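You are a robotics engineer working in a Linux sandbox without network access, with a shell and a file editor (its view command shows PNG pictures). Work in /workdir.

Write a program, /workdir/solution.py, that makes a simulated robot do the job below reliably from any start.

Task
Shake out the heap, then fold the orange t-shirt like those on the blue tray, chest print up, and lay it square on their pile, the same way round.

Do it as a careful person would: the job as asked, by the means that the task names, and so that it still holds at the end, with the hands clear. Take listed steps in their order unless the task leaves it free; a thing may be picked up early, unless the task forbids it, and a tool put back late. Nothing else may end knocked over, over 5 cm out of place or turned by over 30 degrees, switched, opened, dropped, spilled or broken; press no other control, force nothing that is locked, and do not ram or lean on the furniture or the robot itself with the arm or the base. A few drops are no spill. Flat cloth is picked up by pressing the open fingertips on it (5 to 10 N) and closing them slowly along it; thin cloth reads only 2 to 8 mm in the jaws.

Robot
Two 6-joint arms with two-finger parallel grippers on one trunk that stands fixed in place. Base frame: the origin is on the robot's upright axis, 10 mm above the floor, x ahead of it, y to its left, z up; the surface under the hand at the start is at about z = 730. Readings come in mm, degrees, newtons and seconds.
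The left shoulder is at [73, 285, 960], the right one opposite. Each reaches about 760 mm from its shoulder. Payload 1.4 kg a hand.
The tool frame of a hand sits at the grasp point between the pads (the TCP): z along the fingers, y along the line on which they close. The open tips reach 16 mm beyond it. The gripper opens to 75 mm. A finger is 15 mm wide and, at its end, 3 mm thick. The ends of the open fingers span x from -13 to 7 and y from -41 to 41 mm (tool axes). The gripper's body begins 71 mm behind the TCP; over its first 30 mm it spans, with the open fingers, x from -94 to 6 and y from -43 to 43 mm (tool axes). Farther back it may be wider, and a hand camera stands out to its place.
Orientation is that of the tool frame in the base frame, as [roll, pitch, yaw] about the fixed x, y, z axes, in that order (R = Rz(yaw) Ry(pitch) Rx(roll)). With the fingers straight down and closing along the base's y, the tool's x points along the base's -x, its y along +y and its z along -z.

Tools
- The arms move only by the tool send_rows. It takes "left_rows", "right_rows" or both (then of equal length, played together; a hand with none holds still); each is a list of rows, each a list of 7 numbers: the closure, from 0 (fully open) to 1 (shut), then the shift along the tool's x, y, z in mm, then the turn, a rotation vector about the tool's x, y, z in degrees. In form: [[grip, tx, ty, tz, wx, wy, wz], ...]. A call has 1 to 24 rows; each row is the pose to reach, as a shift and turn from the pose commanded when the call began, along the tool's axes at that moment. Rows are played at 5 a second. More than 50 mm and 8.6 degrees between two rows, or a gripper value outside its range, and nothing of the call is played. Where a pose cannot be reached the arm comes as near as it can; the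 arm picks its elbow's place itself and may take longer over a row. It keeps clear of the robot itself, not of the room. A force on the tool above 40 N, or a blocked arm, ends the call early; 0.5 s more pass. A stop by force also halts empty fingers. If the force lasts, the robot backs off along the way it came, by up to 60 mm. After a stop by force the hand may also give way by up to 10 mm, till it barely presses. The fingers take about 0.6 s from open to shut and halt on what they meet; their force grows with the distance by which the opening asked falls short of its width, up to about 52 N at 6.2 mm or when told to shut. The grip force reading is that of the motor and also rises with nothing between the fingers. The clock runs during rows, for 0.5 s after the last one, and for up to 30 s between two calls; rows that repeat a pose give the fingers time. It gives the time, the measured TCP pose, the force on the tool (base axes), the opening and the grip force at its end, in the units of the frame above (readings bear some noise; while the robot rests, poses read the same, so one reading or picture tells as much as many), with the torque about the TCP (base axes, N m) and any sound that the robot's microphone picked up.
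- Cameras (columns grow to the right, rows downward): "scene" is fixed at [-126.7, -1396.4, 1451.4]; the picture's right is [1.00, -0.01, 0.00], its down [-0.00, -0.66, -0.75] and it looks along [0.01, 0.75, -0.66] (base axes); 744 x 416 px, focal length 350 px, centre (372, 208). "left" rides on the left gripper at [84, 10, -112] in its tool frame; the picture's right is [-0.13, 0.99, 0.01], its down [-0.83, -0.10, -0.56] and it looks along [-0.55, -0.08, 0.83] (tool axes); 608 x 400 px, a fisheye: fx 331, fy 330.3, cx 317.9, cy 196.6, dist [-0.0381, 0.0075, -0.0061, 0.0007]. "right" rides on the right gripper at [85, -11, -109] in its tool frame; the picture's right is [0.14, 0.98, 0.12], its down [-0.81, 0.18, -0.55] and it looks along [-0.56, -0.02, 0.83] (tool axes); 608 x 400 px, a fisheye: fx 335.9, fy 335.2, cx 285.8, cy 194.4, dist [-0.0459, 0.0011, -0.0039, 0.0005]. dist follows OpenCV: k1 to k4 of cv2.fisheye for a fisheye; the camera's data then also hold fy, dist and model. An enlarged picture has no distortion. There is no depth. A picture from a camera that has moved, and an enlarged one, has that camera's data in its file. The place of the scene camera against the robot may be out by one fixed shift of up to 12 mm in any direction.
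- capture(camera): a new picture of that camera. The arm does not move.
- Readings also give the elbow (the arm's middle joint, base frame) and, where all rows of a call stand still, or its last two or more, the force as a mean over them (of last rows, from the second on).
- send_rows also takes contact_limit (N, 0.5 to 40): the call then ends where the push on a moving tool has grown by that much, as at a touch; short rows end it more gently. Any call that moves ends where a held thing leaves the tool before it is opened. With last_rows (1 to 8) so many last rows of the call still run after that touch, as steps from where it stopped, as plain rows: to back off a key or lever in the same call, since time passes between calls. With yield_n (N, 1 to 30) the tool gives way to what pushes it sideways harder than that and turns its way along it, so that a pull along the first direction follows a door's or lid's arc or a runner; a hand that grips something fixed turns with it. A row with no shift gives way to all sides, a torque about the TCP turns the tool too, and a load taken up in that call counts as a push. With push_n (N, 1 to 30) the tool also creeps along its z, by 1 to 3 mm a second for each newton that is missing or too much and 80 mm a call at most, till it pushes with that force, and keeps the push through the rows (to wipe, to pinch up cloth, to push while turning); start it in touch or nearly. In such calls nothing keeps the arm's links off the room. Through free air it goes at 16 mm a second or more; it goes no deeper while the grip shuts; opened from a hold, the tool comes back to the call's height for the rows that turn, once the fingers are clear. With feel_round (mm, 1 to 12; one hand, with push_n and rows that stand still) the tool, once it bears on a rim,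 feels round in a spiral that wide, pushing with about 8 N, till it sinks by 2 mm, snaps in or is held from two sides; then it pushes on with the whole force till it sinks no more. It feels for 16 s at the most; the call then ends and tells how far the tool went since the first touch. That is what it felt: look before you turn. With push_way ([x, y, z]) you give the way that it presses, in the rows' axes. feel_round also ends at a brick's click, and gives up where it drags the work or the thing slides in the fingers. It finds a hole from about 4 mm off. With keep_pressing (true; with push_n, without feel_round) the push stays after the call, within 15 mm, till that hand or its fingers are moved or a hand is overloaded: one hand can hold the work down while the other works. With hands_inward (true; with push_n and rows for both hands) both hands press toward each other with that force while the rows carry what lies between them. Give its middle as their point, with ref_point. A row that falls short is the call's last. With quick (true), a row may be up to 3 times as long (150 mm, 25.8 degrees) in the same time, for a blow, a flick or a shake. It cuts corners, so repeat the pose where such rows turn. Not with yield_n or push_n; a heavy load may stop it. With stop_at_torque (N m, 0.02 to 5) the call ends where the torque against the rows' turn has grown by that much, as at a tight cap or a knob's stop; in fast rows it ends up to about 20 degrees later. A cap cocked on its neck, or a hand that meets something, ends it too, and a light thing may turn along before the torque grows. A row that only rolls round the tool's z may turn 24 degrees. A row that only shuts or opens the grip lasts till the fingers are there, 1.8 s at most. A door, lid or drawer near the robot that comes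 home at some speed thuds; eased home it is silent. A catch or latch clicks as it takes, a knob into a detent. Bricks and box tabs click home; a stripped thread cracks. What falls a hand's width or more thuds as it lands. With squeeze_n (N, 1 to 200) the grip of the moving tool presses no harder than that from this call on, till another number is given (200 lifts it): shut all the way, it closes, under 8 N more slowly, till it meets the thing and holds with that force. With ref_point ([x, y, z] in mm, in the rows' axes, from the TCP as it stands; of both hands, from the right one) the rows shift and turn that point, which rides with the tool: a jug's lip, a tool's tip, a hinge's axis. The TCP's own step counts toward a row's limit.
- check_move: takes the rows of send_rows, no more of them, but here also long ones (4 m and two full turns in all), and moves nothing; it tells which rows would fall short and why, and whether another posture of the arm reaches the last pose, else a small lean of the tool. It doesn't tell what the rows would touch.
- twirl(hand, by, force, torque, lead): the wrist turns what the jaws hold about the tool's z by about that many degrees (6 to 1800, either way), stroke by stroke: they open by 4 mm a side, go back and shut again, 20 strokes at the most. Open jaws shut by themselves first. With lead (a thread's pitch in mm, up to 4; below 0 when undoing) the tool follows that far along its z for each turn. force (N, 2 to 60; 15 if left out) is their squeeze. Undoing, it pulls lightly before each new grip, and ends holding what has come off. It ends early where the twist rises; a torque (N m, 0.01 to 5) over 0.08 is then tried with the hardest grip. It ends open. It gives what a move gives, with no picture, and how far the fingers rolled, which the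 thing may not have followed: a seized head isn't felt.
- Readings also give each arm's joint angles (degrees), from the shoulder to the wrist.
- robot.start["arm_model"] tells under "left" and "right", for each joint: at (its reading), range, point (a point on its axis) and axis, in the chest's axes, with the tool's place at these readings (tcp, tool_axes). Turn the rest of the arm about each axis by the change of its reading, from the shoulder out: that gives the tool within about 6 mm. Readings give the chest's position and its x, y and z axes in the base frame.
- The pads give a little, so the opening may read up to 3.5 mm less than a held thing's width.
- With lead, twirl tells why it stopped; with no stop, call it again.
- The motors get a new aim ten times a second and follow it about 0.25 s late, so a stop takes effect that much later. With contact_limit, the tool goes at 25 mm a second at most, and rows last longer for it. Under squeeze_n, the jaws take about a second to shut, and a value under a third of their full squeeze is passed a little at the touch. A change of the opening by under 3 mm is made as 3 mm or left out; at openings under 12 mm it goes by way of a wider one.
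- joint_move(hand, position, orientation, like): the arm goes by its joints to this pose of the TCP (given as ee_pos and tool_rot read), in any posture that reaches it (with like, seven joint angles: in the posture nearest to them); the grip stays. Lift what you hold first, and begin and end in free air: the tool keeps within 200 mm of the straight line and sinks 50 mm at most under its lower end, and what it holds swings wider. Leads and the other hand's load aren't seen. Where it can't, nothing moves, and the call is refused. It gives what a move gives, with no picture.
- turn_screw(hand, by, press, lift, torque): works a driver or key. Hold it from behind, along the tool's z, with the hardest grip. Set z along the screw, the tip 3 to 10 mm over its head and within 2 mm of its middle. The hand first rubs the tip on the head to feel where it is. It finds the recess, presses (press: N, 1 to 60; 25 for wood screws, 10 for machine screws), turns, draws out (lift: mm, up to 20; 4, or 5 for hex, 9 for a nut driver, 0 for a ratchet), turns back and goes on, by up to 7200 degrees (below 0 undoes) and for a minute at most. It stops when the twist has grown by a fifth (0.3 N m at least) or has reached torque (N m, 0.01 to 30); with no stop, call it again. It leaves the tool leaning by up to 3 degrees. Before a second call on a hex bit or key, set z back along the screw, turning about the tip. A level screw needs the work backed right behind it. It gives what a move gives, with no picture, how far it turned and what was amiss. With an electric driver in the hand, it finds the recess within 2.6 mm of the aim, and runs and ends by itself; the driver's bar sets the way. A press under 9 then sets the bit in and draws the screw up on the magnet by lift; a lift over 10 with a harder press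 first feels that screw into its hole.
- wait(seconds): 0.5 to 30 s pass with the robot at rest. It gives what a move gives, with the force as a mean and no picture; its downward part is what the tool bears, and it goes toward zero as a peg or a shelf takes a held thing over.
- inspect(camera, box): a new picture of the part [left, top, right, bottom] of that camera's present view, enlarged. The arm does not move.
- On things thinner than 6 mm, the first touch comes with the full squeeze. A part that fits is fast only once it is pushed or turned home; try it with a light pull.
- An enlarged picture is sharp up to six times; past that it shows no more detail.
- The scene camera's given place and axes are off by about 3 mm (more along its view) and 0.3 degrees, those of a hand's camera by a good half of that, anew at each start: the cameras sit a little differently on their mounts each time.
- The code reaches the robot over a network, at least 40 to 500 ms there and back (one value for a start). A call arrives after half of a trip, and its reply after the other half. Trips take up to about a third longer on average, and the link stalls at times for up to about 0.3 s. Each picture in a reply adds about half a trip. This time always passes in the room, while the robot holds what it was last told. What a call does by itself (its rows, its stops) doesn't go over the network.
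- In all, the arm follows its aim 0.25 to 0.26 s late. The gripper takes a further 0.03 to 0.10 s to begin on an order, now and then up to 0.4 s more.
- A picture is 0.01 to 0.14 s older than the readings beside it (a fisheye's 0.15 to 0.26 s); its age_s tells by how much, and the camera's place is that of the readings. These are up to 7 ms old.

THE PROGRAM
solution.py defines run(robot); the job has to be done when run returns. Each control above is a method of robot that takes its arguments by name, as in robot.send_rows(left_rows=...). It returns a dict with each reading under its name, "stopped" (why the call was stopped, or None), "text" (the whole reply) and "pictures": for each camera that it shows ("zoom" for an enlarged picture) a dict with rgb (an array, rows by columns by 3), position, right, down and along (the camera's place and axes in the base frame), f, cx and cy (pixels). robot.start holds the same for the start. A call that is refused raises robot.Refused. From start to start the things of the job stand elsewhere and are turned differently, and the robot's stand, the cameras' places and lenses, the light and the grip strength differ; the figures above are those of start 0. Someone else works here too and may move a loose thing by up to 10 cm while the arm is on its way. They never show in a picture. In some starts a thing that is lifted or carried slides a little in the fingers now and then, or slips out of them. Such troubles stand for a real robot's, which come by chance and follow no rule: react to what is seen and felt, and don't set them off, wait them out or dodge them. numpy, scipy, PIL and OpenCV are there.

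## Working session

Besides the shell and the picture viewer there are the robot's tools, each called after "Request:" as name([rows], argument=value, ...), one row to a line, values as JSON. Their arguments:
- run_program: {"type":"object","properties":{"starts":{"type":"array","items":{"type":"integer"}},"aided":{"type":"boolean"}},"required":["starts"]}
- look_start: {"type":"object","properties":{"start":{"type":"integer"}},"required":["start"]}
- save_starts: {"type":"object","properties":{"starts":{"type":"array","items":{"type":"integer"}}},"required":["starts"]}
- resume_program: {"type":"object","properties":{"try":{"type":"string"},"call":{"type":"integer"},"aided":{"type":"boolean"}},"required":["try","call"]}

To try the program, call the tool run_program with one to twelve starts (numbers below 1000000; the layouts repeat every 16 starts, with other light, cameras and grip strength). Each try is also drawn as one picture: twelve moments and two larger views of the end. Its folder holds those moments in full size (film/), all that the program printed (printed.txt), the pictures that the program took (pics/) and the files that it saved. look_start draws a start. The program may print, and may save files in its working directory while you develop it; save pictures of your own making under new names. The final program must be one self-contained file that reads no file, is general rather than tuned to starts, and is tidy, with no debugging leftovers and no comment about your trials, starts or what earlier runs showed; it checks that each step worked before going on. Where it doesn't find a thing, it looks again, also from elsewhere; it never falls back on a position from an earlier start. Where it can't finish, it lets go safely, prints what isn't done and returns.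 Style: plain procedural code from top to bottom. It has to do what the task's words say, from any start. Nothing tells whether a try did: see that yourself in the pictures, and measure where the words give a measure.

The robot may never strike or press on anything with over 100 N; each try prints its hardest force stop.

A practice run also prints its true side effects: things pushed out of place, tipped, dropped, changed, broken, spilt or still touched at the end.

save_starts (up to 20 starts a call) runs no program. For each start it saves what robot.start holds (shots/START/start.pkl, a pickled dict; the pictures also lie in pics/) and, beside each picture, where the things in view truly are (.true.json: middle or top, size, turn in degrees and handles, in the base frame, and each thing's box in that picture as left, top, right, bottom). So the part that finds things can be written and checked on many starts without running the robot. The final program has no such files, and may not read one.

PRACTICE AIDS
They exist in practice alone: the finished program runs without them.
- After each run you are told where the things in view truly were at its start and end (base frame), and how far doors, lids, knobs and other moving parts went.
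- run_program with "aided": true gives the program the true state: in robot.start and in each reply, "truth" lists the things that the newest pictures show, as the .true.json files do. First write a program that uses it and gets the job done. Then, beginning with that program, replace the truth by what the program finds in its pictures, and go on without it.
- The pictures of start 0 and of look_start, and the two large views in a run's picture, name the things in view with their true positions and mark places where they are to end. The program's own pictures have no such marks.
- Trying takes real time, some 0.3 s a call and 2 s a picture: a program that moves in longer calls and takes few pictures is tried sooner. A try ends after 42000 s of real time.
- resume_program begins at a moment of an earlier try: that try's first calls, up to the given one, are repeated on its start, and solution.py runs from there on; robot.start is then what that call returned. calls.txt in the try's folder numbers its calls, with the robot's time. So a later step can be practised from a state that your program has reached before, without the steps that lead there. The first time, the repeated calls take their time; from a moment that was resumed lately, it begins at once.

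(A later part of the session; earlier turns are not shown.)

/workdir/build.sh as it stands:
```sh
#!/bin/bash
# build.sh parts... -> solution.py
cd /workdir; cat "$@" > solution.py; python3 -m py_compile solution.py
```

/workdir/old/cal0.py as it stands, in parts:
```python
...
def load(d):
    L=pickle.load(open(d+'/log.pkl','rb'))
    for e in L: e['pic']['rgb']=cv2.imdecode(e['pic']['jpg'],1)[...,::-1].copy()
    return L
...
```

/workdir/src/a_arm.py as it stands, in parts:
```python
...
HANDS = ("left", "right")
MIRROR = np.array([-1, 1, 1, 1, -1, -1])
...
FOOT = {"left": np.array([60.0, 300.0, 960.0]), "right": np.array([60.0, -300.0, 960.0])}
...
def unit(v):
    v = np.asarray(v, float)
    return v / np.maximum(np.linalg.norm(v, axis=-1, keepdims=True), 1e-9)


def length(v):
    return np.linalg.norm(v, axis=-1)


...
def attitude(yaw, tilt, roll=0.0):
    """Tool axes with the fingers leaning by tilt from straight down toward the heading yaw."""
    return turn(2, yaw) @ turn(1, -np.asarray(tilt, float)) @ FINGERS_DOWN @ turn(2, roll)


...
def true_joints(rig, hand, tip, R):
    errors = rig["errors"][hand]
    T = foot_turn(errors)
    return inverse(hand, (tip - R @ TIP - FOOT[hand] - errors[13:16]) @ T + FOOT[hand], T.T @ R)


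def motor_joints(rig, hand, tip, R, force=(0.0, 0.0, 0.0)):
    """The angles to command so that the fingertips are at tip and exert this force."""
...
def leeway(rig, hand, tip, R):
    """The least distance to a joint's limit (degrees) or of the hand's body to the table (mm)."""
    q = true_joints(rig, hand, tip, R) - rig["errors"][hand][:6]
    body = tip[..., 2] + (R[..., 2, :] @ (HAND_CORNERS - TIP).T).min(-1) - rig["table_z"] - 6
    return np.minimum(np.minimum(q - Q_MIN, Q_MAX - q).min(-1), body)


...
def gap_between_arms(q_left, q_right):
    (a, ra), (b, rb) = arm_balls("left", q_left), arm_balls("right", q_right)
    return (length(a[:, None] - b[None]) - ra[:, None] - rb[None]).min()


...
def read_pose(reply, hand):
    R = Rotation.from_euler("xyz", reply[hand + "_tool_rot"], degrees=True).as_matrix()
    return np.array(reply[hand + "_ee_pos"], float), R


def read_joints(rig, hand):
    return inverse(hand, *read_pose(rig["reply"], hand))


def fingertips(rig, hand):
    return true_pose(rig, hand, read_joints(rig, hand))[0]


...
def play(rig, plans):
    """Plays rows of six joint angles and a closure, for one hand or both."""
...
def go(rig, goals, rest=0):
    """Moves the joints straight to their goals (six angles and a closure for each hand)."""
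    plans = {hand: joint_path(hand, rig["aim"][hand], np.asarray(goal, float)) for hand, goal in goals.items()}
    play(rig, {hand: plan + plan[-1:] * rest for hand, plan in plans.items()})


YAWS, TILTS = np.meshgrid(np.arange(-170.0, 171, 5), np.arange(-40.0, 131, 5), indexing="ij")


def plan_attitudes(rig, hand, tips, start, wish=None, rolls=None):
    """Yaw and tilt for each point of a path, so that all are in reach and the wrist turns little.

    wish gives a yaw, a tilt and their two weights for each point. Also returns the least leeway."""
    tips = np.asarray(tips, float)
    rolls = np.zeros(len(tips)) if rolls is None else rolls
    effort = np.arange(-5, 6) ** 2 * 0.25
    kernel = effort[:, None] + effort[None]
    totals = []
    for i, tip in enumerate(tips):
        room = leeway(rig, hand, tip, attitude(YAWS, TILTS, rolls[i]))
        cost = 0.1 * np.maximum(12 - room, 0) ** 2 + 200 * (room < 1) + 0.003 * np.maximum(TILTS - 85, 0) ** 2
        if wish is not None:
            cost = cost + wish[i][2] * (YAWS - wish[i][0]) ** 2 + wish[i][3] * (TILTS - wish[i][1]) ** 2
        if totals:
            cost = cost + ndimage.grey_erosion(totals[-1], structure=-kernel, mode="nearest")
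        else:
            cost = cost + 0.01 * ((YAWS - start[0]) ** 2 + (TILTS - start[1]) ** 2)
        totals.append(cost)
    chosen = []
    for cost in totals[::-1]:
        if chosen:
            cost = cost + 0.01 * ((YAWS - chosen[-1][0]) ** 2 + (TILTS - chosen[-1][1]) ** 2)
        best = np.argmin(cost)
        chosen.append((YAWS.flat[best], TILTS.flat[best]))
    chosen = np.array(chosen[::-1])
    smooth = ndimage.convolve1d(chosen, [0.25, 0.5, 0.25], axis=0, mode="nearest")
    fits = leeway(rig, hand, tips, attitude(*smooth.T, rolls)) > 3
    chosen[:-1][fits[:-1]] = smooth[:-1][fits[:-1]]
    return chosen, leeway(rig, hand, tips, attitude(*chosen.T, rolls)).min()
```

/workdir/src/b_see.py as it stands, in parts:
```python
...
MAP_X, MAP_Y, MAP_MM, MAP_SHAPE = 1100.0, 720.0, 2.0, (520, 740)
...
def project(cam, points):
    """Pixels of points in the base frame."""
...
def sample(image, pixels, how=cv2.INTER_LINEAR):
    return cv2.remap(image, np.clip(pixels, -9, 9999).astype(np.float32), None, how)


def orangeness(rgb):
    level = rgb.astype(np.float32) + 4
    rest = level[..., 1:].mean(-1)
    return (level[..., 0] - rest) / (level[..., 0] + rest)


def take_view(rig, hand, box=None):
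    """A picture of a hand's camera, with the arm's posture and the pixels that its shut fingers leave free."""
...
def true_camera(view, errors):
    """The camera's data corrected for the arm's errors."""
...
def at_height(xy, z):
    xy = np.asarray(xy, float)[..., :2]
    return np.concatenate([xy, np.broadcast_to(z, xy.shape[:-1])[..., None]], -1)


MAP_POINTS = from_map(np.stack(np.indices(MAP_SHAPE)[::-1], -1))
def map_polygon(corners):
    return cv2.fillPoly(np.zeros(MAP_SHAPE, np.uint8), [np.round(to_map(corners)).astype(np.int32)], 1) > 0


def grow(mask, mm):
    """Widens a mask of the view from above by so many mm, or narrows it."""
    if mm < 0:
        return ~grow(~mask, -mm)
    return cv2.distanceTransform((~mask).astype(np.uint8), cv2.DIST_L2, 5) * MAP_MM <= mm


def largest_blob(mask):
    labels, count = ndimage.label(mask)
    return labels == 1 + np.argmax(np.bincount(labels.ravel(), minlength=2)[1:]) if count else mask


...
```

View /workdir/v/m.jpg

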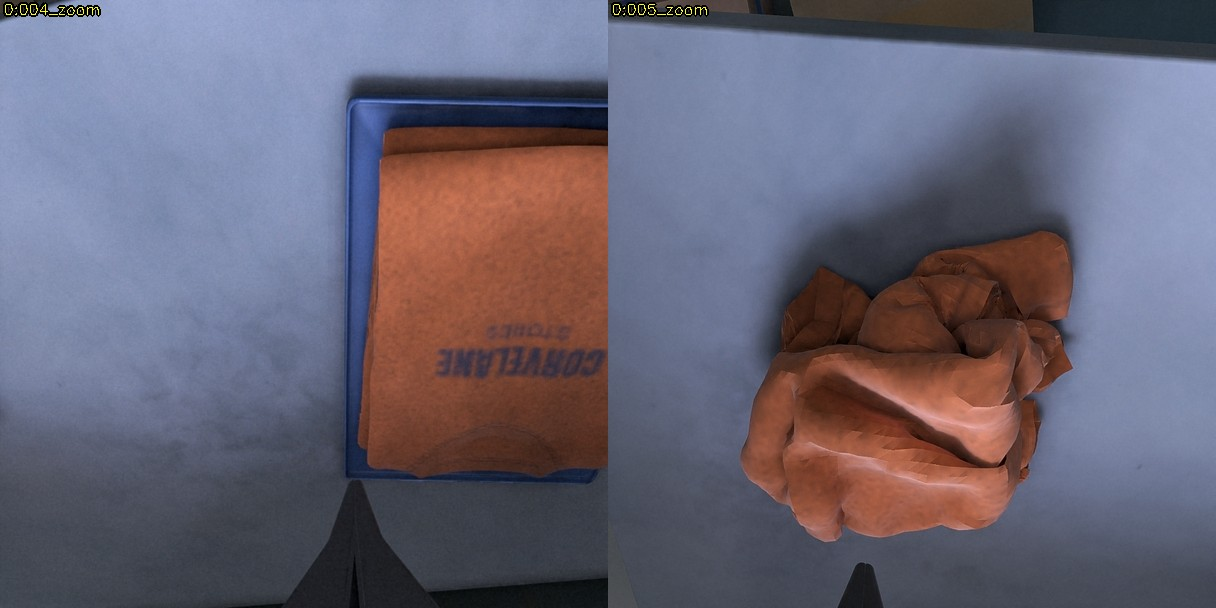

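View /workdir/v/m.jpg

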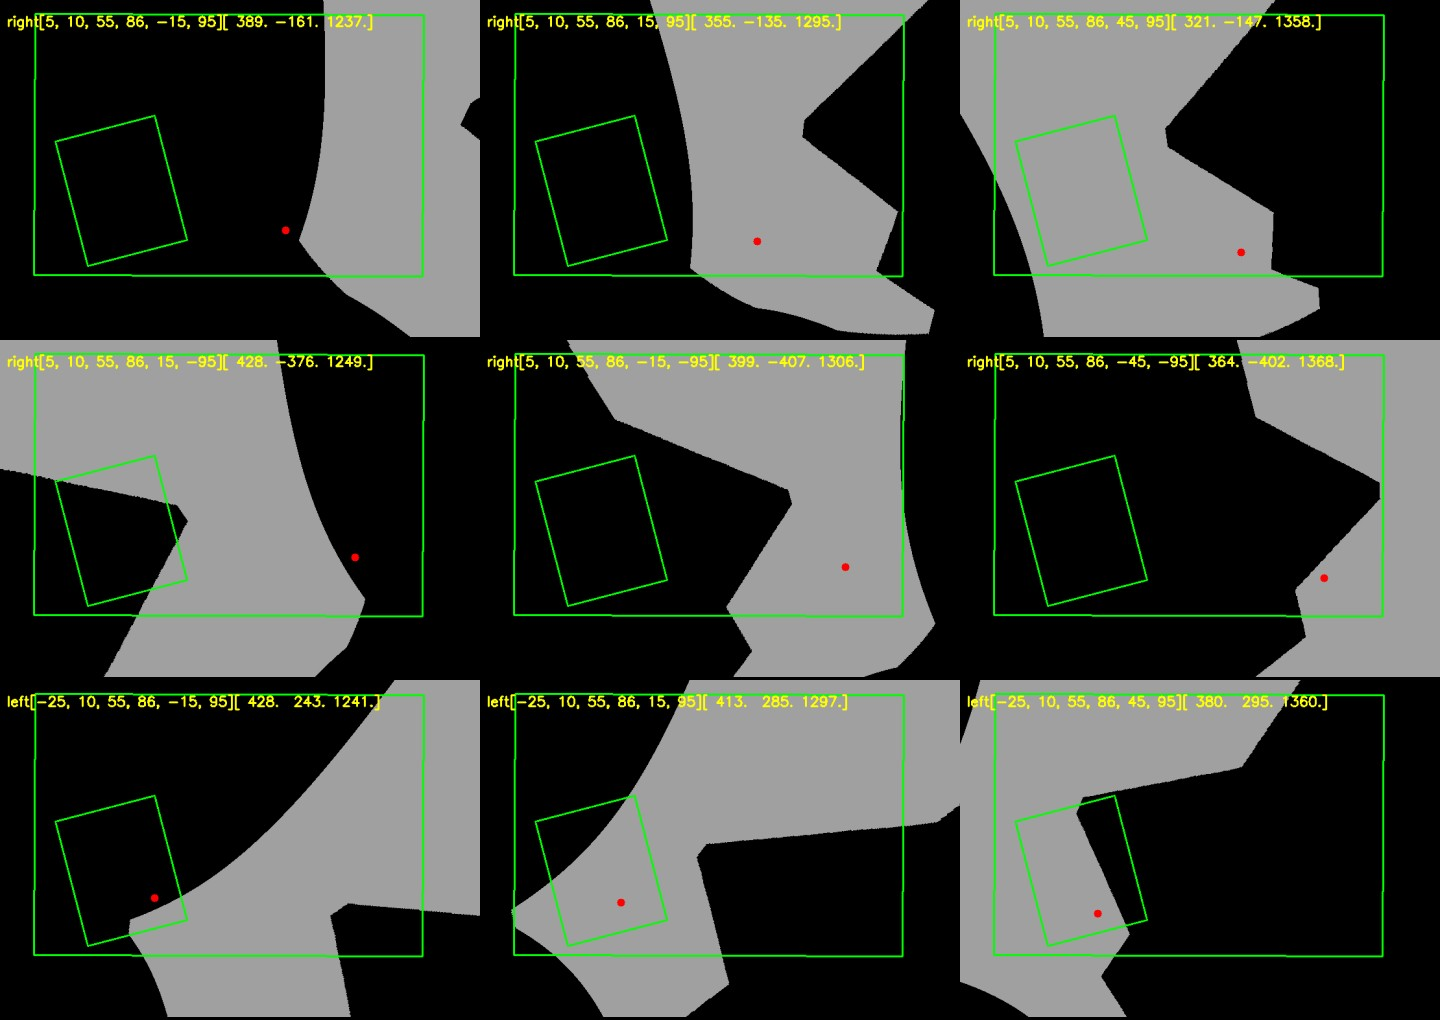

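```bash
cd /workdir && python3 - <<'E'
s=open('src/a_arm.py').read()
i=s.index('YAWS, TILTS =')
s=s[:i]+'''YAWS, TILTS = np.meshgrid(np.arange(-170.0, 171, 5), np.arange(-40.0, 131, 5), indexing="ij")


def roll_at(rig, hand, tips):
    """At the greatest heights the hand rolls, so that its camera stays out of the hanging cloth."""
    return np.interp(tips[..., 2], [1440, 1540], [0, 80 if hand == "right" else -80])


def plan_attitudes(rig, hand, tips, ridges, weights):
    """Tool axes for each point of a path, so that all are in reach, the wrist turns little and the
    pinched ridge of cloth runs toward the given headings. Also returns the least leeway."""
    effort = np.arange(-5, 6) ** 2 * 0.25
    rolls, totals = roll_at(rig, hand, tips), []
    for tip, roll, ridge, weight in zip(tips, rolls, ridges, weights):
        room = leeway(rig, hand, tip, attitude(YAWS, TILTS, roll))
        cost = 0.1 * np.maximum(12 - room, 0) ** 2 + 300 * (room < 2) + 2e-4 * TILTS ** 2
        cost += weight * np.sin(np.radians(YAWS - ridge)) ** 2
        if totals:
            cost += ndimage.grey_erosion(totals[-1], structure=-effort[:, None] - effort, mode="nearest")
        totals.append(cost)
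    chosen = []
    for cost in totals[::-1]:
        if chosen:
            cost = cost + 0.01 * ((YAWS - chosen[-1][0]) ** 2 + (TILTS - chosen[-1][1]) ** 2)
        best = np.argmin(cost)
        chosen.append((YAWS.flat[best], TILTS.flat[best]))
    chosen = np.array(chosen[::-1])
    smooth = ndimage.convolve1d(chosen, [0.25, 0.5, 0.25], axis=0, mode="nearest")
    fits = leeway(rig, hand, tips, attitude(*smooth.T, rolls)) > 4
    axes = attitude(*np.where(fits[:, None], smooth, chosen).T, rolls)
    return axes, leeway(rig, hand, tips, axes)
'''
open('src/a_arm.py','w').write(s)
s=open('src/b_see.py').read()
s=s.replace('cv2.DIST_L2, 5) * MAP_MM <= mm','cv2.DIST_L2, 5) <= mm / MAP_MM')
open('src/b_see.py','w').write(s)
E
cat > src/c_hand.py <<'E'


# ---------------------------------------------------------------- looking at the table

OVERVIEW = np.array([[0, 10, 55, 86, side, 95] for side in (-5, 18, 42)], float)


def overview(rig):
    """Raises both hands and joins their pictures to a view from above."""
    views = []
    for q in OVERVIEW:
        go(rig, {"left": np.r_[q * MIRROR, 1], "right": np.r_[q, 1]}, rest=1)
        views += [take_view(rig, hand) for hand in HANDS]
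    return join_views(rig, views)


def join_views(rig, views, height=5.0):
    points = at_height(MAP_POINTS, rig["table_z"] + height)
    rgb, best = np.zeros(MAP_SHAPE + (3,), np.uint8), np.zeros(MAP_SHAPE)
    bare = np.zeros(MAP_SHAPE, bool)
    for view in views:
        cam = view["true"] = true_camera(view, rig["errors"][view["hand"]])
        pixels = project(cam, points)
        free = sample(view["free"], pixels, cv2.INTER_NEAREST) > 0
        picture = sample(cam["rgb"], pixels)
        worth = free * (cam["position"][2] - points[..., 2]) / length(points - cam["position"])
        rgb[worth > best] = picture[worth > best]
        best = np.maximum(best, worth)
        bare |= free & ~grow((orangeness(cv2.blur(picture, (2, 2))) > 0.2) | ~free, 8)
    cloth = ndimage.binary_fill_holes(orangeness(rgb) > 0.2) & ndimage.binary_fill_holes(~bare & (best > 0))
    shirt = largest_blob(grow(grow(cloth & ~map_polygon(rig["tray"]) & grow(map_polygon(rig["table"]), 15), -4), 4))
    return {"views": views, "rgb": rgb, "cloth": cloth, "shirt": shirt}


# ---------------------------------------------------------------- handling cloth

def route(*legs):
    """Rows along a start and further corner points, each of these with its longest step in mm."""
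    rows = [np.asarray(legs[0], float)]
    for goal, step in legs[1:]:
        rows += list(np.linspace(rows[-1], goal, int(length(goal - rows[-1]).max() / step) + 2)[1:])
    return np.array(rows)


def plan_carry(rig, hands, path, ridges, weights):
    """Tool axes along a path [row, hand, xyz] that begins at the pinch, and how much room is left at the worst."""
    ridges, weights = np.broadcast_to(ridges, path.shape[:2]), np.broadcast_to(weights, path.shape[:1])
    plans = [plan_attitudes(rig, hand, path[:, i], ridges[:, i], weights) for i, hand in enumerate(hands)]
    room = np.min([plan[1] for plan in plans], 0)
    if len(hands) == 2:
        joints = [true_joints(rig, hand, path[:, i], plans[i][0]) for i, hand in enumerate(hands)]
        room = np.minimum(room, [gap_between_arms(*pair) for pair in zip(*joints)])
    return np.stack([plan[0] for plan in plans], 1), room


def follow(rig, hands, path, axes, closures=1.0, forces=(0.0, 0.0, 0.0)):
    closures, forces = np.broadcast_to(closures, len(path)), np.broadcast_to(forces, path.shape)
    axes = np.broadcast_to(axes, path.shape + (3,))
    play(rig, {hand: [np.r_[motor_joints(rig, hand, path[k, i], axes[k, i], forces[k, i]), closures[k]] for k in range(len(path))]
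               for i, hand in enumerate(hands)})


def up(heights):
    return np.asarray(heights, float)[..., None, None] * [0, 0, 1.0]


def pinch(rig, hands, spots, axes, opening=55.0, force=7.0, rows=5):
    """Presses the open fingertips on the cloth and closes them along it."""
    closure = 1 - opening / 75
    go(rig, {hand: np.r_[motor_joints(rig, hand, spots[i] + [0, 0, 170], axes[i]), closure] for i, hand in enumerate(hands)})
    heights = np.r_[110, 55, 20, 4, np.zeros(rows + 4)]
    pushes = force * np.r_[0, 0, 0, 0, 0.5, 1, 1 + 0.05 * (-1.0) ** np.arange(rows), 0.9, 0.7]
    closures = np.r_[np.full(5, closure), np.linspace(closure, 0.82, rows), 1, 1, 1]
    follow(rig, hands, spots + up(heights), axes, closures, up(-pushes))


def let_go(rig, hands, spots, axes, opening=45.0):
    follow(rig, hands, spots + up([1, 2, 4, 30, 90, 170]), axes, 1 - opening / 75)
E
cat > src/dev.py <<'E'


import pickle, time, os, traceback
np.set_printoptions(precision=1, suppress=True, linewidth=200)
LOG = []


def note(*a):
    with open("log.txt", "a") as f:
        print(*a, file=f)


def pack(o):
    if isinstance(o, dict):
        return {k: (("png", cv2.imencode(".png", v.astype(np.uint8))[1], v.dtype) if k in ("rgb", "free", "shirt", "cloth") else pack(v)) for k, v in o.items() if k not in ("robot", "log", "bare")}
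    if isinstance(o, list):
        return [pack(v) for v in o]
    return o


def keep(tag, o):
    pickle.dump(pack(o), open(f"k{len(LOG):02d}_{tag}.pkl", "wb"))
    LOG.append(tag)


class Spy:
    def __init__(s, robot):
        s.r, s.start, s.Refused, s.truth, s.t0, s.clock = robot, robot.start, robot.Refused, {}, time.time(), robot.start.get("clock", 0)

    def __getattr__(s, name):
        def call(**kw):
            t = time.time()
            r = getattr(s.r, name)(**kw)
            seen = set()
            for thing in r.get("truth") or []:
                n = thing["name"] + ("2" if thing["name"] in seen else "")
                seen.add(n)
                s.truth[n] = thing
            if name in ("send_rows", "wait"):
                n = max([len(kw.get(h + "_rows", [])) for h in HANDS])
                note(f"[{r['clock']:.1f} +{r['clock'] - s.clock:.1f} w{time.time() - t:.0f}/{time.time() - s.t0:.0f}] {name} n{n} {'Q' if kw.get('quick') else ''}", r["stopped"] or "",
                     *[f"{h[0]}: {np.array(r[h + '_ee_pos'])} F{np.array(r[h + '_ft_force'])} g{r[h + '_grip_width']}/{r[h + '_grasp_force']}" for h in HANDS if h + "_rows" in kw])
                extra = [l for l in r["text"].splitlines() if not l.startswith(("left", "right", "clock", "chest", "truth"))]
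                if extra:
                    note("    TEXT", " | ".join(extra)[:600])
                s.clock = r["clock"]
            return r
        return call


def new_rig(robot):
    rig = {"robot": Spy(robot), "reply": robot.start}
    rig["aim"] = {hand: np.r_[read_joints(rig, hand), 1 - robot.start[hand + "_grip_width"] / 75] for hand in HANDS}
    return rig


def which_start(robot):
    for n in range(16):
        if np.allclose(pickle.load(open(f"/workdir/shots/{n}/start.pkl", "rb"))["left_ee_pos"], robot.start["left_ee_pos"], atol=0.6):
            return n
E
cat > src/e3a.py <<'E'


def run(robot):
    rig = new_rig(robot)
    n = which_start(robot)
    note("start", n)
    survey(rig)
    keep("rig", rig)
    note(rig["fit"], rig["room"])
    sight = overview(rig)
    keep("look", dict(sight, truth=dict(rig["robot"].truth)))
    note(rig["robot"].truth["shirt tray"])
    z = rig["table_z"] + 3
    def tell(tag, want):
        note("  ", tag, *[f"{h} miss {fingertips(rig, h) - w} dq {read_joints(rig, h) - rig['aim'][h][:6]}" for h, w in zip(HANDS, want)])
    for spots, ridge in (([[330, 60, z], [300, -545, z]], 90), ([[520, 60, z], [640, -545, z]], 0)):
        try:
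            spots = np.array(spots, float)
            axes, room = plan_carry(rig, HANDS, spots[None], ridge, 5)
            note("room", room, axes[0, :, :, 2] * 100)
            go(rig, {hand: np.r_[motor_joints(rig, hand, spots[i] + [0, 0, 200], axes[0, i]), 0.3] for i, hand in enumerate(HANDS)})
            follow(rig, HANDS, spots + up([120, 60, 30, 20]), axes[0], 0.3)
            tell("hover", spots + up(20))
            pinch(rig, HANDS, spots, axes[0])
            tell("pressed", spots)
            let_go(rig, HANDS, spots, axes[0])
        except Exception:
            note(traceback.format_exc())
    try:
        pair = lambda x, h, w=330: np.array([[x, -220 + w, z + h], [x, -220 - w, z + h]], float)
        path = route(spots + up(170), (pair(300, 500), 120), (pair(260, 700), 120))
        k = len(path)
        path = np.vstack([path, route(path[-1], (pair(520, 650), 140), (pair(640, 570), 147), (pair(700, 440), 145), (pair(500, 260), 140))[1:]])
        axes, room = plan_carry(rig, HANDS, path, 0, 1)
        note(room)
        follow(rig, HANDS, path[:k], axes[:k]); tell("high", path[k - 1])
        follow(rig, HANDS, path[k - 1] + up([-120, 0, -120, 0, -120, 0]), axes[k - 1]); tell("shaken", path[k - 1])
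        follow(rig, HANDS, path[k:], axes[k:]); tell("flung", path[-1])
        go(rig, {"left": np.r_[OVERVIEW[0] * MIRROR, 1]})
        path = route(path[-1, 1:], (np.array([[330, -480, 1400.]]), 140), (np.array([[330, -480, 1560.]]), 45))
        k = len(path)
        path = np.vstack([path, route(path[-1], (np.array([[370, -340, 1420.]]), 60), (np.array([[500, 90, 1000.]]), 90))[1:]])
        axes, room = plan_carry(rig, ["right"], path, 0, 0)
        note(room)
        follow(rig, ["right"], path[:k], axes[:k]); tell("top", [0, path[k - 1, 0]])
        follow(rig, ["right"], path[k:], axes[k:]); tell("laid", [0, path[-1, 0]])
    except Exception:
        note(traceback.format_exc())
E
cat > fake.py <<'E'
# kinematic stand-in for the robot: catches plain bugs
import pickle,numpy as np,os,sys
import solution as S
from scipy.spatial.transform import Rotation as Rot
class Refused(Exception):pass
class Fake:
    Refused=Refused
    def __init__(s,n):
        s.start=pickle.load(open(f'/workdir/shots/{n}/start.pkl','rb'));s.r=dict(s.start);s.r['text']='';s.r['stopped']=None
    def send_rows(s,quick=False,**kw):
        s.r=dict(s.r)
        for h in S.HANDS:
            rows=kw.get(h+'_rows')
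            if not rows:continue
            assert len(rows)<=24
            p0,R0=S.read_pose(s.r,h);a=np.zeros(7)
            for r in np.array(rows):
                assert np.linalg.norm(r[1:4]-a[1:4])<=(150 if quick else 50),(r,a)
                assert np.degrees((Rot.from_rotvec(a[4:],degrees=True).inv()*Rot.from_rotvec(r[4:],degrees=True)).magnitude())<=(25.8 if quick else 8.6),(r,a)
                a=r
            s.r[h+'_ee_pos']=list(p0+R0@r[1:4]);s.r[h+'_tool_rot']=list(Rot.from_matrix(R0@Rot.from_rotvec(r[4:],degrees=True).as_matrix()).as_euler('xyz',degrees=True))
            s.r[h+'_grip_width']=max(3,75*(1-r[0]));n=len(rows)
        s.r['clock']+=n*.2+.7
        return s.r
    def wait(s,seconds): return s.r
    def capture(s,camera):return {'pictures':{camera:s.start['pictures'][camera]}}
    def inspect(s,camera,box):return {'pictures':{'zoom':s.start['pictures'][camera]}}
E
./build.sh src/a_arm.py src/b_see.py src/c_hand.py src/dev.py src/e3a.py && mkdir -p /tmp/f && cd /tmp/f && rm -f * && OMP_NUM_THREADS=1 PYTHONPATH=/workdir python3 - <<'E'
import fake,solution as S,pickle
def survey(rig):
    r=pickle.load(open('/workdir/v/rig1.pkl','rb'));r.pop('reply');rig.update(r);rig['robot'].truth['shirt tray']=0
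S.survey=survey
S.run(fake.Fake(1))
print(open('log.txt').read())
E
```

```text
Traceback (most recent call last):
  File "<stdin>", line 1, in <module>
  File "/workdir/fake.py", line 3, in <module>
    import solution as S
  File "/workdir/solution.py", line 2, in <module>
    import cv2
ModuleNotFoundError: No module named 'cv2'
```

```bash
echo $PYTHONPATH; cd /tmp/f && rm -f * && OMP_NUM_THREADS=1 PYTHONPATH=$PYTHONPATH:/workdir python3 - <<'E'
import fake,solution as S,pickle
def survey(rig):
    r=pickle.load(open('/workdir/v/rig1.pkl','rb'));r.pop('reply');rig.update(r);rig['robot'].truth['shirt tray']=0
S.survey=survey
S.run(fake.Fake(1))
print(open('log.txt').read())
E
```

```text
start 1
(226, np.float64(0.15586507580274728), np.int64(185)) [ 248.5 1054.3 -582.4  615.7   -0.2  731.7   69.4  511.1  346.1   14.6  316.8  397.5    8.3]
[2.5 +2.5 w0/0] send_rows n9 Q  l: [ 443.9  270.5 1166.8] F[-0.2 -0.3  0.3] g3/0.0 r: [ 443.9 -270.5 1166.8] F[0.1 0.6 0.5] g3/0.1
[3.8 +1.3 w0/0] send_rows n3 Q  l: [ 431.8  206.7 1188.7] F[-0.2 -0.3  0.3] g3/0.0 r: [ 431.8 -206.7 1188.7] F[0.1 0.6 0.5] g3/0.1
[5.1 +1.3 w0/0] send_rows n3 Q  l: [ 407.3  156.  1232.8] F[-0.2 -0.3  0.3] g3/0.0 r: [ 407.3 -156.  1232.8] F[0.1 0.6 0.5] g3/0.1
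0
room [56.5] [[   0.    0. -100.]
 [   0.    0. -100.]]
[8.8 +3.7 w0/0] send_rows n15 Q  l: [323.9  45.4 949.1] F[-0.2 -0.3  0.3] g52.5/0.0 r: [ 297.9 -557.4  952.4] F[0.1 0.6 0.5] g52.5/0.1
[10.3 +1.5 w0/0] send_rows n4 Q  l: [323.1  44.6 768.9] F[-0.2 -0.3  0.3] g52.5/0.0 r: [ 297.5 -558.6  772.6] F[0.1 0.6 0.5] g52.5/0.1
   hover left miss [-0.4  0.7  0. ] dq [ 0.  0. -0. -0.  0.  0.] right miss [-0.1  0.1 -0. ] dq [ 0.  0. -0.  0. -0.  0.]
[11.6 +1.3 w0/0] send_rows n3 Q  l: [323.8  45.2 919.1] F[-0.2 -0.3  0.3] g54.99999999999999/0.0 r: [ 297.8 -557.6  922.4] F[0.1 0.6 0.5] g54.99999999999999/0.1
[14.9 +3.3 w0/0] send_rows n13 Q  l: [318.8  45.5 739.9] F[-0.2 -0.3  0.3] g3/0.0 r: [ 293.6 -557.6  744. ] F[0.1 0.6 0.5] g3/0.1
   pressed left miss [-4.5  1.7 -8.7] dq [ 0.  0.  0. -0.  0.  0.] right miss [-4.2  1.3 -8.6] dq [-0.  0. -0.  0.  0.  0.]
[16.8 +1.9 w0/0] send_rows n6 Q  l: [323.8  45.2 919.1] F[-0.2 -0.3  0.3] g45.0/0.0 r: [ 297.8 -557.6  922.4] F[0.1 0.6 0.5] g45.0/0.1
room [17.8] [[  8.7   0.  -99.6]
 [ 57.4   0.  -81.9]]
[18.9 +2.1 w0/1] send_rows n7 Q  l: [490.5  69.7 905.7] F[-0.2 -0.3  0.3] g52.5/0.0 r: [ 507.6 -490.8  895.2] F[0.1 0.6 0.5] g52.5/0.1
[20.4 +1.5 w0/1] send_rows n4 Q  l: [519.8  54.7 772.3] F[-0.2 -0.3  0.3] g52.5/0.0 r: [ 636.3 -554.4  780.1] F[0.1 0.6 0.5] g52.5/0.1
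   hover left miss [-0.6  0.5 -0.1] dq [ 0.  0. -0. -0.  0.  0.] right miss [-0.1  0.1 -0.1] dq [-0.  0. -0.  0. -0. -0.]
[21.7 +1.3 w0/1] send_rows n3 Q  l: [487.6  71.1 882.9] F[-0.2 -0.3  0.3] g54.99999999999999/0.0 r: [ 520.9 -497.4  870.2] F[0.1 0.6 0.5] g54.99999999999999/0.1
[25.0 +3.3 w0/1] send_rows n13 Q  l: [513.8  58.9 734.2] F[-0.2 -0.3  0.3] g3/0.0 r: [ 613.7 -545.6  726.2] F[0.1 0.6 0.5] g3/0.1
   pressed left miss [ -6.8   5.  -17.4] dq [ 0.  0. -0.  0.  0.  0.] right miss [-24.7   9.8 -33.1] dq [-0. -0.  0. -0. -0.  0.]
[27.1 +2.1 w0/1] send_rows n7 Q  l: [487.6  71.1 882.9] F[-0.2 -0.3  0.3] g45.0/0.0 r: [ 520.9 -497.4  870.2] F[0.1 0.6 0.5] g45.0/0.1
[41.4 38.9 42.3 45.4 26.5 18.6 10.8 26.  16.8 11.1 34.1 59.5 26.8]
[29.8 +2.7 w0/1] send_rows n10 Q  l: [ 230.2  111.4 1446.5] F[-0.2 -0.3  0.3] g3/0.0 r: [ 239.5 -548.2 1443. ] F[0.1 0.6 0.5] g3/0.1
   high left miss [0.  0.1 0. ] dq [-0. -0.  0. -0.  0.  0.] right miss [-0.  0.  0.] dq [-0. -0.  0. -0.  0.  0.]
[31.7 +1.9 w0/1] send_rows n6 Q  l: [ 230.2  111.4 1446.5] F[-0.2 -0.3  0.3] g3/0.0 r: [ 239.5 -548.2 1443. ] F[0.1 0.6 0.5] g3/0.1
   shaken left miss [0.  0.1 0. ] dq [-0. -0.  0. -0.  0.  0.] right miss [-0.  0.  0.] dq [-0. -0.  0. -0.  0.  0.]
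[33.8 +2.1 w0/1] send_rows n7 Q  l: [ 474.2  112.2 1022.3] F[-0.2 -0.3  0.3] g3/0.0 r: [ 479.5 -550.8 1012.7] F[0.1 0.6 0.5] g3/0.1
   flung left miss [ 0.1  0.5 -0. ] dq [ 0.  0.  0. -0. -0.  0.] right miss [0.  0.1 0. ] dq [-0.  0. -0. -0.  0.  0.]
[36.5 +2.7 w0/1] send_rows n10 Q  l: [ 443.9  270.5 1166.8] F[-0.2 -0.3  0.3] g3/0.0
[40.8 48.4 60.5 54.9 27.8 20.3 23.  26.8  4.  26.2 22.7 19.  11.7 26.  29.5 30.  31.4 33.5 31.4 17. ]
[39.4 +2.9 w0/1] send_rows n11 Q  r: [ 308.9 -474.7 1560.4] F[0.1 0.6 0.5] g3/0.1
   top left miss [ 450.5  267.3 1143. ] dq [ 0. -0.  0. -0.  0.  0.] right miss [-0.   0.1  0.1] dq [-0. -0.  0. -0.  0.  0.]
[42.7 +3.3 w0/1] send_rows n13 Q  r: [ 486.3   95.3 1018.7] F[0.1 0.6 0.5] g3/0.1
   laid left miss [ 450.5  267.3 1143. ] dq [ 0. -0.  0. -0.  0.  0.] right miss [-0.  -0.1 -0. ] dq [-0. -0.  0. -0. -0. -0.]
```

```bash
cd /workdir && python3 - <<'E'
s=open('src/c_hand.py').read()
i=s.index('def plan_carry')
s=s[:i]+'''def up(heights):
    return np.asarray(heights, float)[..., None, None] * [0, 0, 1.0]


def way_up(hands, spots):
    """Four rows that lead up from the spots, the last ones leaning toward the shoulders."""
    inward = at_height(unit(np.array([FOOT[hand][:2] for hand in hands]) - spots[:, :2]), 0)
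    return spots + up([20, 55, 110, 170]) + np.array([0, 0, 10, 25])[:, None, None] * inward


def plan_carry(rig, hands, path, ridges, weights):
    """Tool axes along a path [row, hand, xyz] from the pinch to the release, with the ways there and away."""
    ends = np.pad(np.arange(len(path)), 4, mode="edge")
    ridges, weights = np.broadcast_to(ridges, path.shape[:2])[ends], np.broadcast_to(weights, len(path))[ends]
    path = np.vstack([way_up(hands, path[0])[::-1], path, way_up(hands, path[-1])])
    plans = [plan_attitudes(rig, hand, path[:, i], ridges[:, i], weights) for i, hand in enumerate(hands)]
    room = np.min([plan[1] for plan in plans], 0)
    if len(hands) == 2:
        joints = [true_joints(rig, hand, path[:, i], plans[i][0]) for i, hand in enumerate(hands)]
        room = np.minimum(room, [gap_between_arms(*pair) for pair in zip(*joints)])
    return {"hands": hands, "path": path, "axes": np.stack([plan[0] for plan in plans], 1), "room": room}


def follow(rig, plan, rows, closures=1.0, shifts=0.0, forces=0.0):
    """Plays these rows of a plan."""
    path, axes = plan["path"][rows] + shifts, plan["axes"][rows]
    closures, forces = np.broadcast_to(closures, len(path)), np.broadcast_to(forces, path.shape)
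    play(rig, {hand: [np.r_[motor_joints(rig, hand, path[k, i], axes[k, i], forces[k, i]), closures[k]] for k in range(len(path))]
               for i, hand in enumerate(plan["hands"])})


def pinch(rig, plan, opening=55.0, force=7.0, rows=5):
    """Presses the open fingertips on the cloth and closes them along it."""
    closure = 1 - opening / 75
    goals = {"left": np.r_[PARKED * MIRROR, 1], "right": np.r_[PARKED, 1]}
    for i, hand in enumerate(plan["hands"]):
        goals[hand] = np.r_[motor_joints(rig, hand, plan["path"][0, i], plan["axes"][0, i]), closure]
    go(rig, goals)
    pushes = force * np.r_[0, 0, 0, 0, 0.5, 1, 1 + 0.05 * (-1.0) ** np.arange(rows), 0.9, 0.7]
    closures = np.r_[np.full(5, closure), np.linspace(closure, 0.82, rows), 1, 1, 1]
    follow(rig, plan, [1, 2, 3] + [4] * (rows + 5), closures, forces=up(-pushes))


def let_go(rig, plan, opening=45.0):
    follow(rig, plan, [-5, -5, -5, -4, -3, -2, -1], 1 - opening / 75, up([1, 2, 4, 0, 0, 0, 0]))
'''
s=s.replace('''

def overview''','''PARKED = np.array([-15.0, -15, 70, 86, 0, 60])


def overview''',1).replace('float)\nPARKED','float)\nPARKED')
open('src/c_hand.py','w').write(s)
s=open('src/e3a.py').read()
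i=s.index('    for spots, ridge in')
s=s[:i]+'''    for spots, ridge in (([[330, 60, z], [300, -535, z]], 90), ([[520, 50, z], [640, -520, z]], 0)):
        try:
            spots = np.array(spots, float)
            plan = plan_carry(rig, HANDS, spots[None], ridge, 5)
            note("room", plan["room"], plan["axes"][4, :, :, 2] * 100)
            go(rig, {hand: np.r_[motor_joints(rig, hand, plan["path"][0, i], plan["axes"][0, i]), 0.3] for i, hand in enumerate(HANDS)})
            follow(rig, plan, [1, 2, 3], 0.3)
            tell("hover", spots + up(20))
            pinch(rig, plan)
            tell("pressed", spots)
            let_go(rig, plan)
        except Exception:
            note(traceback.format_exc())
    try:
        pair = lambda x, h, w=330: np.array([[x, -220 + w, z + h], [x, -220 - w, z + h]], float)
        path = route(spots + up(170), (pair(300, 500), 120), (pair(260, 700), 120))
        k = len(path)
        path = np.vstack([path, route(path[-1], (pair(520, 650), 140), (pair(640, 570), 147), (pair(700, 440), 145), (pair(500, 260), 140))[1:]])
        plan = plan_carry(rig, HANDS, path, 0, 1)
        note(plan["room"])
        follow(rig, plan, slice(4, k + 4)); tell("high", path[k - 1])
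        follow(rig, plan, [k + 3] * 6, shifts=up([-120, 0, -120, 0, -120, 0])); tell("shaken", path[k - 1])
        follow(rig, plan, slice(k + 4, -4)); tell("flung", path[-1])
        go(rig, {"left": np.r_[PARKED * MIRROR, 1]})
        path = route(path[-1, 1:], (np.array([[330, -480, 1400.]]), 140), (np.array([[330, -480, 1560.]]), 45))
        k = len(path)
        path = np.vstack([path, route(path[-1], (np.array([[370, -340, 1420.]]), 60), (np.array([[500, 90, 1000.]]), 90))[1:]])
        plan = plan_carry(rig, ["right"], path, 0, 0)
        note(plan["room"])
        follow(rig, plan, slice(4, k + 4)); tell("top", [0, path[k - 1, 0]])
        follow(rig, plan, slice(k + 4, -4)); tell("laid", [0, path[-1, 0]])
    except Exception:
        note(traceback.format_exc())
'''
open('src/e3a.py','w').write(s)
E
./build.sh src/a_arm.py src/b_see.py src/c_hand.py src/dev.py src/e3a.py; cd /tmp/f && rm -f * && OMP_NUM_THREADS=1 python3 - <<'E'
import fake,solution as S,pickle
def survey(rig):
    r=pickle.load(open('/workdir/v/rig1.pkl','rb'));r.pop('reply');rig.update(r);rig['robot'].truth['shirt tray']=0
S.survey=survey
S.run(fake.Fake(1))
print(open('log.txt').read())
E
```

```text
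start 1
(226, np.float64(0.15586507580274728), np.int64(185)) [ 248.5 1054.3 -582.4  615.7   -0.2  731.7   69.4  511.1  346.1   14.6  316.8  397.5    8.3]
[2.5 +2.5 w0/0] send_rows n9 Q  l: [ 443.9  270.5 1166.8] F[-0.2 -0.3  0.3] g3/0.0 r: [ 443.9 -270.5 1166.8] F[0.1 0.6 0.5] g3/0.1
[3.8 +1.3 w0/0] send_rows n3 Q  l: [ 431.8  206.7 1188.7] F[-0.2 -0.3  0.3] g3/0.0 r: [ 431.8 -206.7 1188.7] F[0.1 0.6 0.5] g3/0.1
[5.1 +1.3 w0/0] send_rows n3 Q  l: [ 407.3  156.  1232.8] F[-0.2 -0.3  0.3] g3/0.0 r: [ 407.3 -156.  1232.8] F[0.1 0.6 0.5] g3/0.1
0
room [25.6 37.3 47.4 54.  56.1 54.  47.4 37.3 25.6] [[   0.    0. -100.]
 [   0.    0. -100.]]
[8.8 +3.7 w0/0] send_rows n15 Q  l: [304.9  61.7 918.9] F[-0.2 -0.3  0.3] g52.5/0.0 r: [ 280.1 -529.9  922. ] F[0.1 0.6 0.5] g52.5/0.1
[10.1 +1.3 w0/1] send_rows n3 Q  l: [323.1  44.6 768.9] F[-0.2 -0.3  0.3] g52.5/0.0 r: [ 297.6 -548.5  772.5] F[0.1 0.6 0.5] g52.5/0.1
   hover left miss [-0.4  0.7  0. ] dq [ 0.  0. -0. -0.  0.  0.] right miss [-0.1  0.1 -0. ] dq [ 0. -0. -0.  0. -0.  0.]
[11.4 +1.3 w0/1] send_rows n3 Q  l: [304.9  61.7 918.9] F[-0.2 -0.3  0.3] g54.99999999999999/0.0 r: [ 280.1 -529.9  922. ] F[0.1 0.6 0.5] g54.99999999999999/0.1
[14.7 +3.3 w0/1] send_rows n13 Q  l: [318.8  45.5 739.9] F[-0.2 -0.3  0.3] g3/0.0 r: [ 293.7 -547.6  744.2] F[0.1 0.6 0.5] g3/0.1
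   pressed left miss [-4.5  1.7 -8.7] dq [ 0.  0.  0. -0.  0.  0.] right miss [-4.2  1.2 -8.2] dq [ 0.  0. -0.  0. -0. -0.]
[16.8 +2.1 w0/1] send_rows n7 Q  l: [304.9  61.7 918.9] F[-0.2 -0.3  0.3] g45.0/0.0 r: [ 280.1 -529.9  922. ] F[0.1 0.6 0.5] g45.0/0.1
room [12.5 22.9 23.8 26.8 27.6 26.8 23.8 22.9 12.5] [[ 17.4   0.  -98.5]
 [ 57.4   0.  -81.9]]
[19.1 +2.3 w0/1] send_rows n8 Q  l: [496.4  56.8 923.3] F[-0.2 -0.3  0.3] g52.5/0.0 r: [ 612.4 -519.2  929.3] F[0.1 0.6 0.5] g52.5/0.1
[20.4 +1.3 w0/1] send_rows n3 Q  l: [518.9  44.2 773.7] F[-0.2 -0.3  0.3] g52.5/0.0 r: [ 636.5 -528.9  779.9] F[0.1 0.6 0.5] g52.5/0.1
   hover left miss [-0.7  0.5 -0.1] dq [ 0.  0. -0. -0.  0.  0.] right miss [-0.1  0.1 -0.1] dq [ 0.  0.  0. -0.  0. -0.]
[21.5 +1.1 w0/1] send_rows n2 Q  l: [496.4  56.8 923.3] F[-0.2 -0.3  0.3] g54.99999999999999/0.0 r: [ 612.4 -519.2  929.3] F[0.1 0.6 0.5] g54.99999999999999/0.1
[24.8 +3.3 w0/1] send_rows n13 Q  l: [510.   49.6 735.2] F[-0.2 -0.3  0.3] g3/0.0 r: [ 613.2 -520.7  726.8] F[0.1 0.6 0.5] g3/0.1
   pressed left miss [ -9.8   6.2 -17.7] dq [ 0.  0. -0. -0.  0.  0.] right miss [-25.4   9.1 -32.4] dq [ 0.  0. -0.  0. -0. -0.]
[26.9 +2.1 w0/1] send_rows n7 Q  l: [496.4  56.8 923.3] F[-0.2 -0.3  0.3] g45.0/0.0 r: [ 612.4 -519.2  929.3] F[0.1 0.6 0.5] g45.0/0.1
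[27.5 41.4 49.9 55.9 60.1 53.5 55.4 48.8 29.  19.2 10.8 26.  16.8 11.8 19.5 67.6 42.6 52.4 64.3 53.5 38.4]
[29.4 +2.5 w0/1] send_rows n9 Q  l: [ 230.2  111.4 1446.5] F[-0.2 -0.3  0.3] g3/0.0 r: [ 239.5 -548.2 1443. ] F[0.1 0.6 0.5] g3/0.1
   high left miss [0.  0.1 0. ] dq [-0. -0.  0. -0.  0.  0.] right miss [-0.  0.  0.] dq [ 0. -0.  0. -0.  0.  0.]
[31.3 +1.9 w0/1] send_rows n6 Q  l: [ 230.2  111.4 1446.5] F[-0.2 -0.3  0.3] g3/0.0 r: [ 239.5 -548.2 1443. ] F[0.1 0.6 0.5] g3/0.1
   shaken left miss [0.  0.1 0. ] dq [-0. -0.  0. -0.  0.  0.] right miss [-0.  0.  0.] dq [ 0. -0.  0. -0.  0.  0.]
[33.6 +2.3 w0/1] send_rows n8 Q  l: [ 481.2  109.6 1023.6] F[-0.2 -0.3  0.3] g3/0.0 r: [ 483.5 -554.2 1015.4] F[0.1 0.6 0.5] g3/0.1
   flung left miss [-0.1  0.2 -0.3] dq [ 0. -0.  0. -0. -0.  0.] right miss [-0.  0. -0.] dq [ 0.  0. -0. -0. -0. -0.]
[35.7 +2.1 w0/1] send_rows n7 Q  l: [ 313.3  328.1 1204. ] F[-0.2 -0.3  0.3] g3/0.0
[17.8 39.9 55.7 69.4 58.4 63.4 57.3 47.4 22.8 20.3 23.  26.8  4.  26.2 22.7 19.  12.  28.1 32.7 35.2 35.5 36.2 38.8 32.4 34.9 30.3 21.8 15.2]
[38.6 +2.9 w0/1] send_rows n11 Q  r: [ 308.9 -474.7 1560.4] F[0.1 0.6 0.5] g3/0.1
   top left miss [ 320.2  321.8 1179. ] dq [-0. -0.  0. -0.  0.  0.] right miss [-0.   0.1  0.1] dq [ 0. -0.  0. -0. -0.  0.]
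[41.9 +3.3 w0/1] send_rows n13 Q  r: [ 487.5   93.1 1021. ] F[0.1 0.6 0.5] g3/0.1
   laid left miss [ 320.2  321.8 1179. ] dq [-0. -0.  0. -0.  0.  0.] right miss [-0.  -0.1 -0. ] dq [ 0. -0.  0. -0. -0. -0.]
```

Request:
run_program(starts=[0,1], aided=true)

```text
start 0: the program ran to its end; ended at 68 s after 55 calls; force stops 0; side effects: none; picture: runs/005_start0/film.png
truly, at the start (base frame, mm): orange t-shirt middle [479.0, -250.0, 769.0], its own corners (two of the hem, then the upper outer ends) [[434.0, -151.0, 739.0], [470.0, -196.0, 732.0], [372.0, -171.0, 738.0], [547.0, -155.0, 731.0]], the middle of its top edge [469.0, -351.0, 735.0], 13% lying open
truly, at the end (base frame, mm): orange t-shirt middle [479.0, -250.0, 769.0], its own corners (two of the hem, then the upper outer ends) [[434.0, -151.0, 739.0], [470.0, -196.0, 732.0], [372.0, -171.0, 738.0], [547.0, -155.0, 731.0]], the middle of its top edge [469.0, -351.0, 735.0], 13% lying open; folded orange t-shirt middle [495.0, 431.0, 763.0]; folded orange t-shirt middle [489.0, 425.0, 744.0]; shirt tray middle [495.0, 426.0, 736.0], turned -95.0 degrees

start 1: the program ran to its end; ended at 66 s after 55 calls; force stops 0; side effects: none; picture: runs/005_start1/film.png
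truly, at the start (base frame, mm): orange t-shirt middle [434.0, -290.0, 774.0], its own corners (two of the hem, then the upper outer ends) [[516.0, -186.0, 735.0], [496.0, -222.0, 735.0], [382.0, -182.0, 739.0], [437.0, -193.0, 735.0]], the middle of its top edge [401.0, -361.0, 760.0], 15% lying open
truly, at the end (base frame, mm): orange t-shirt middle [434.0, -290.0, 774.0], its own corners (two of the hem, then the upper outer ends) [[516.0, -186.0, 735.0], [496.0, -222.0, 735.0], [382.0, -182.0, 739.0], [437.0, -193.0, 735.0]], the middle of its top edge [401.0, -361.0, 760.0], 15% lying open; folded orange t-shirt middle [512.0, 351.0, 766.0]; folded orange t-shirt middle [509.0, 343.0, 747.0]; shirt tray middle [514.0, 347.0, 740.0], turned -76.0 degrees
```

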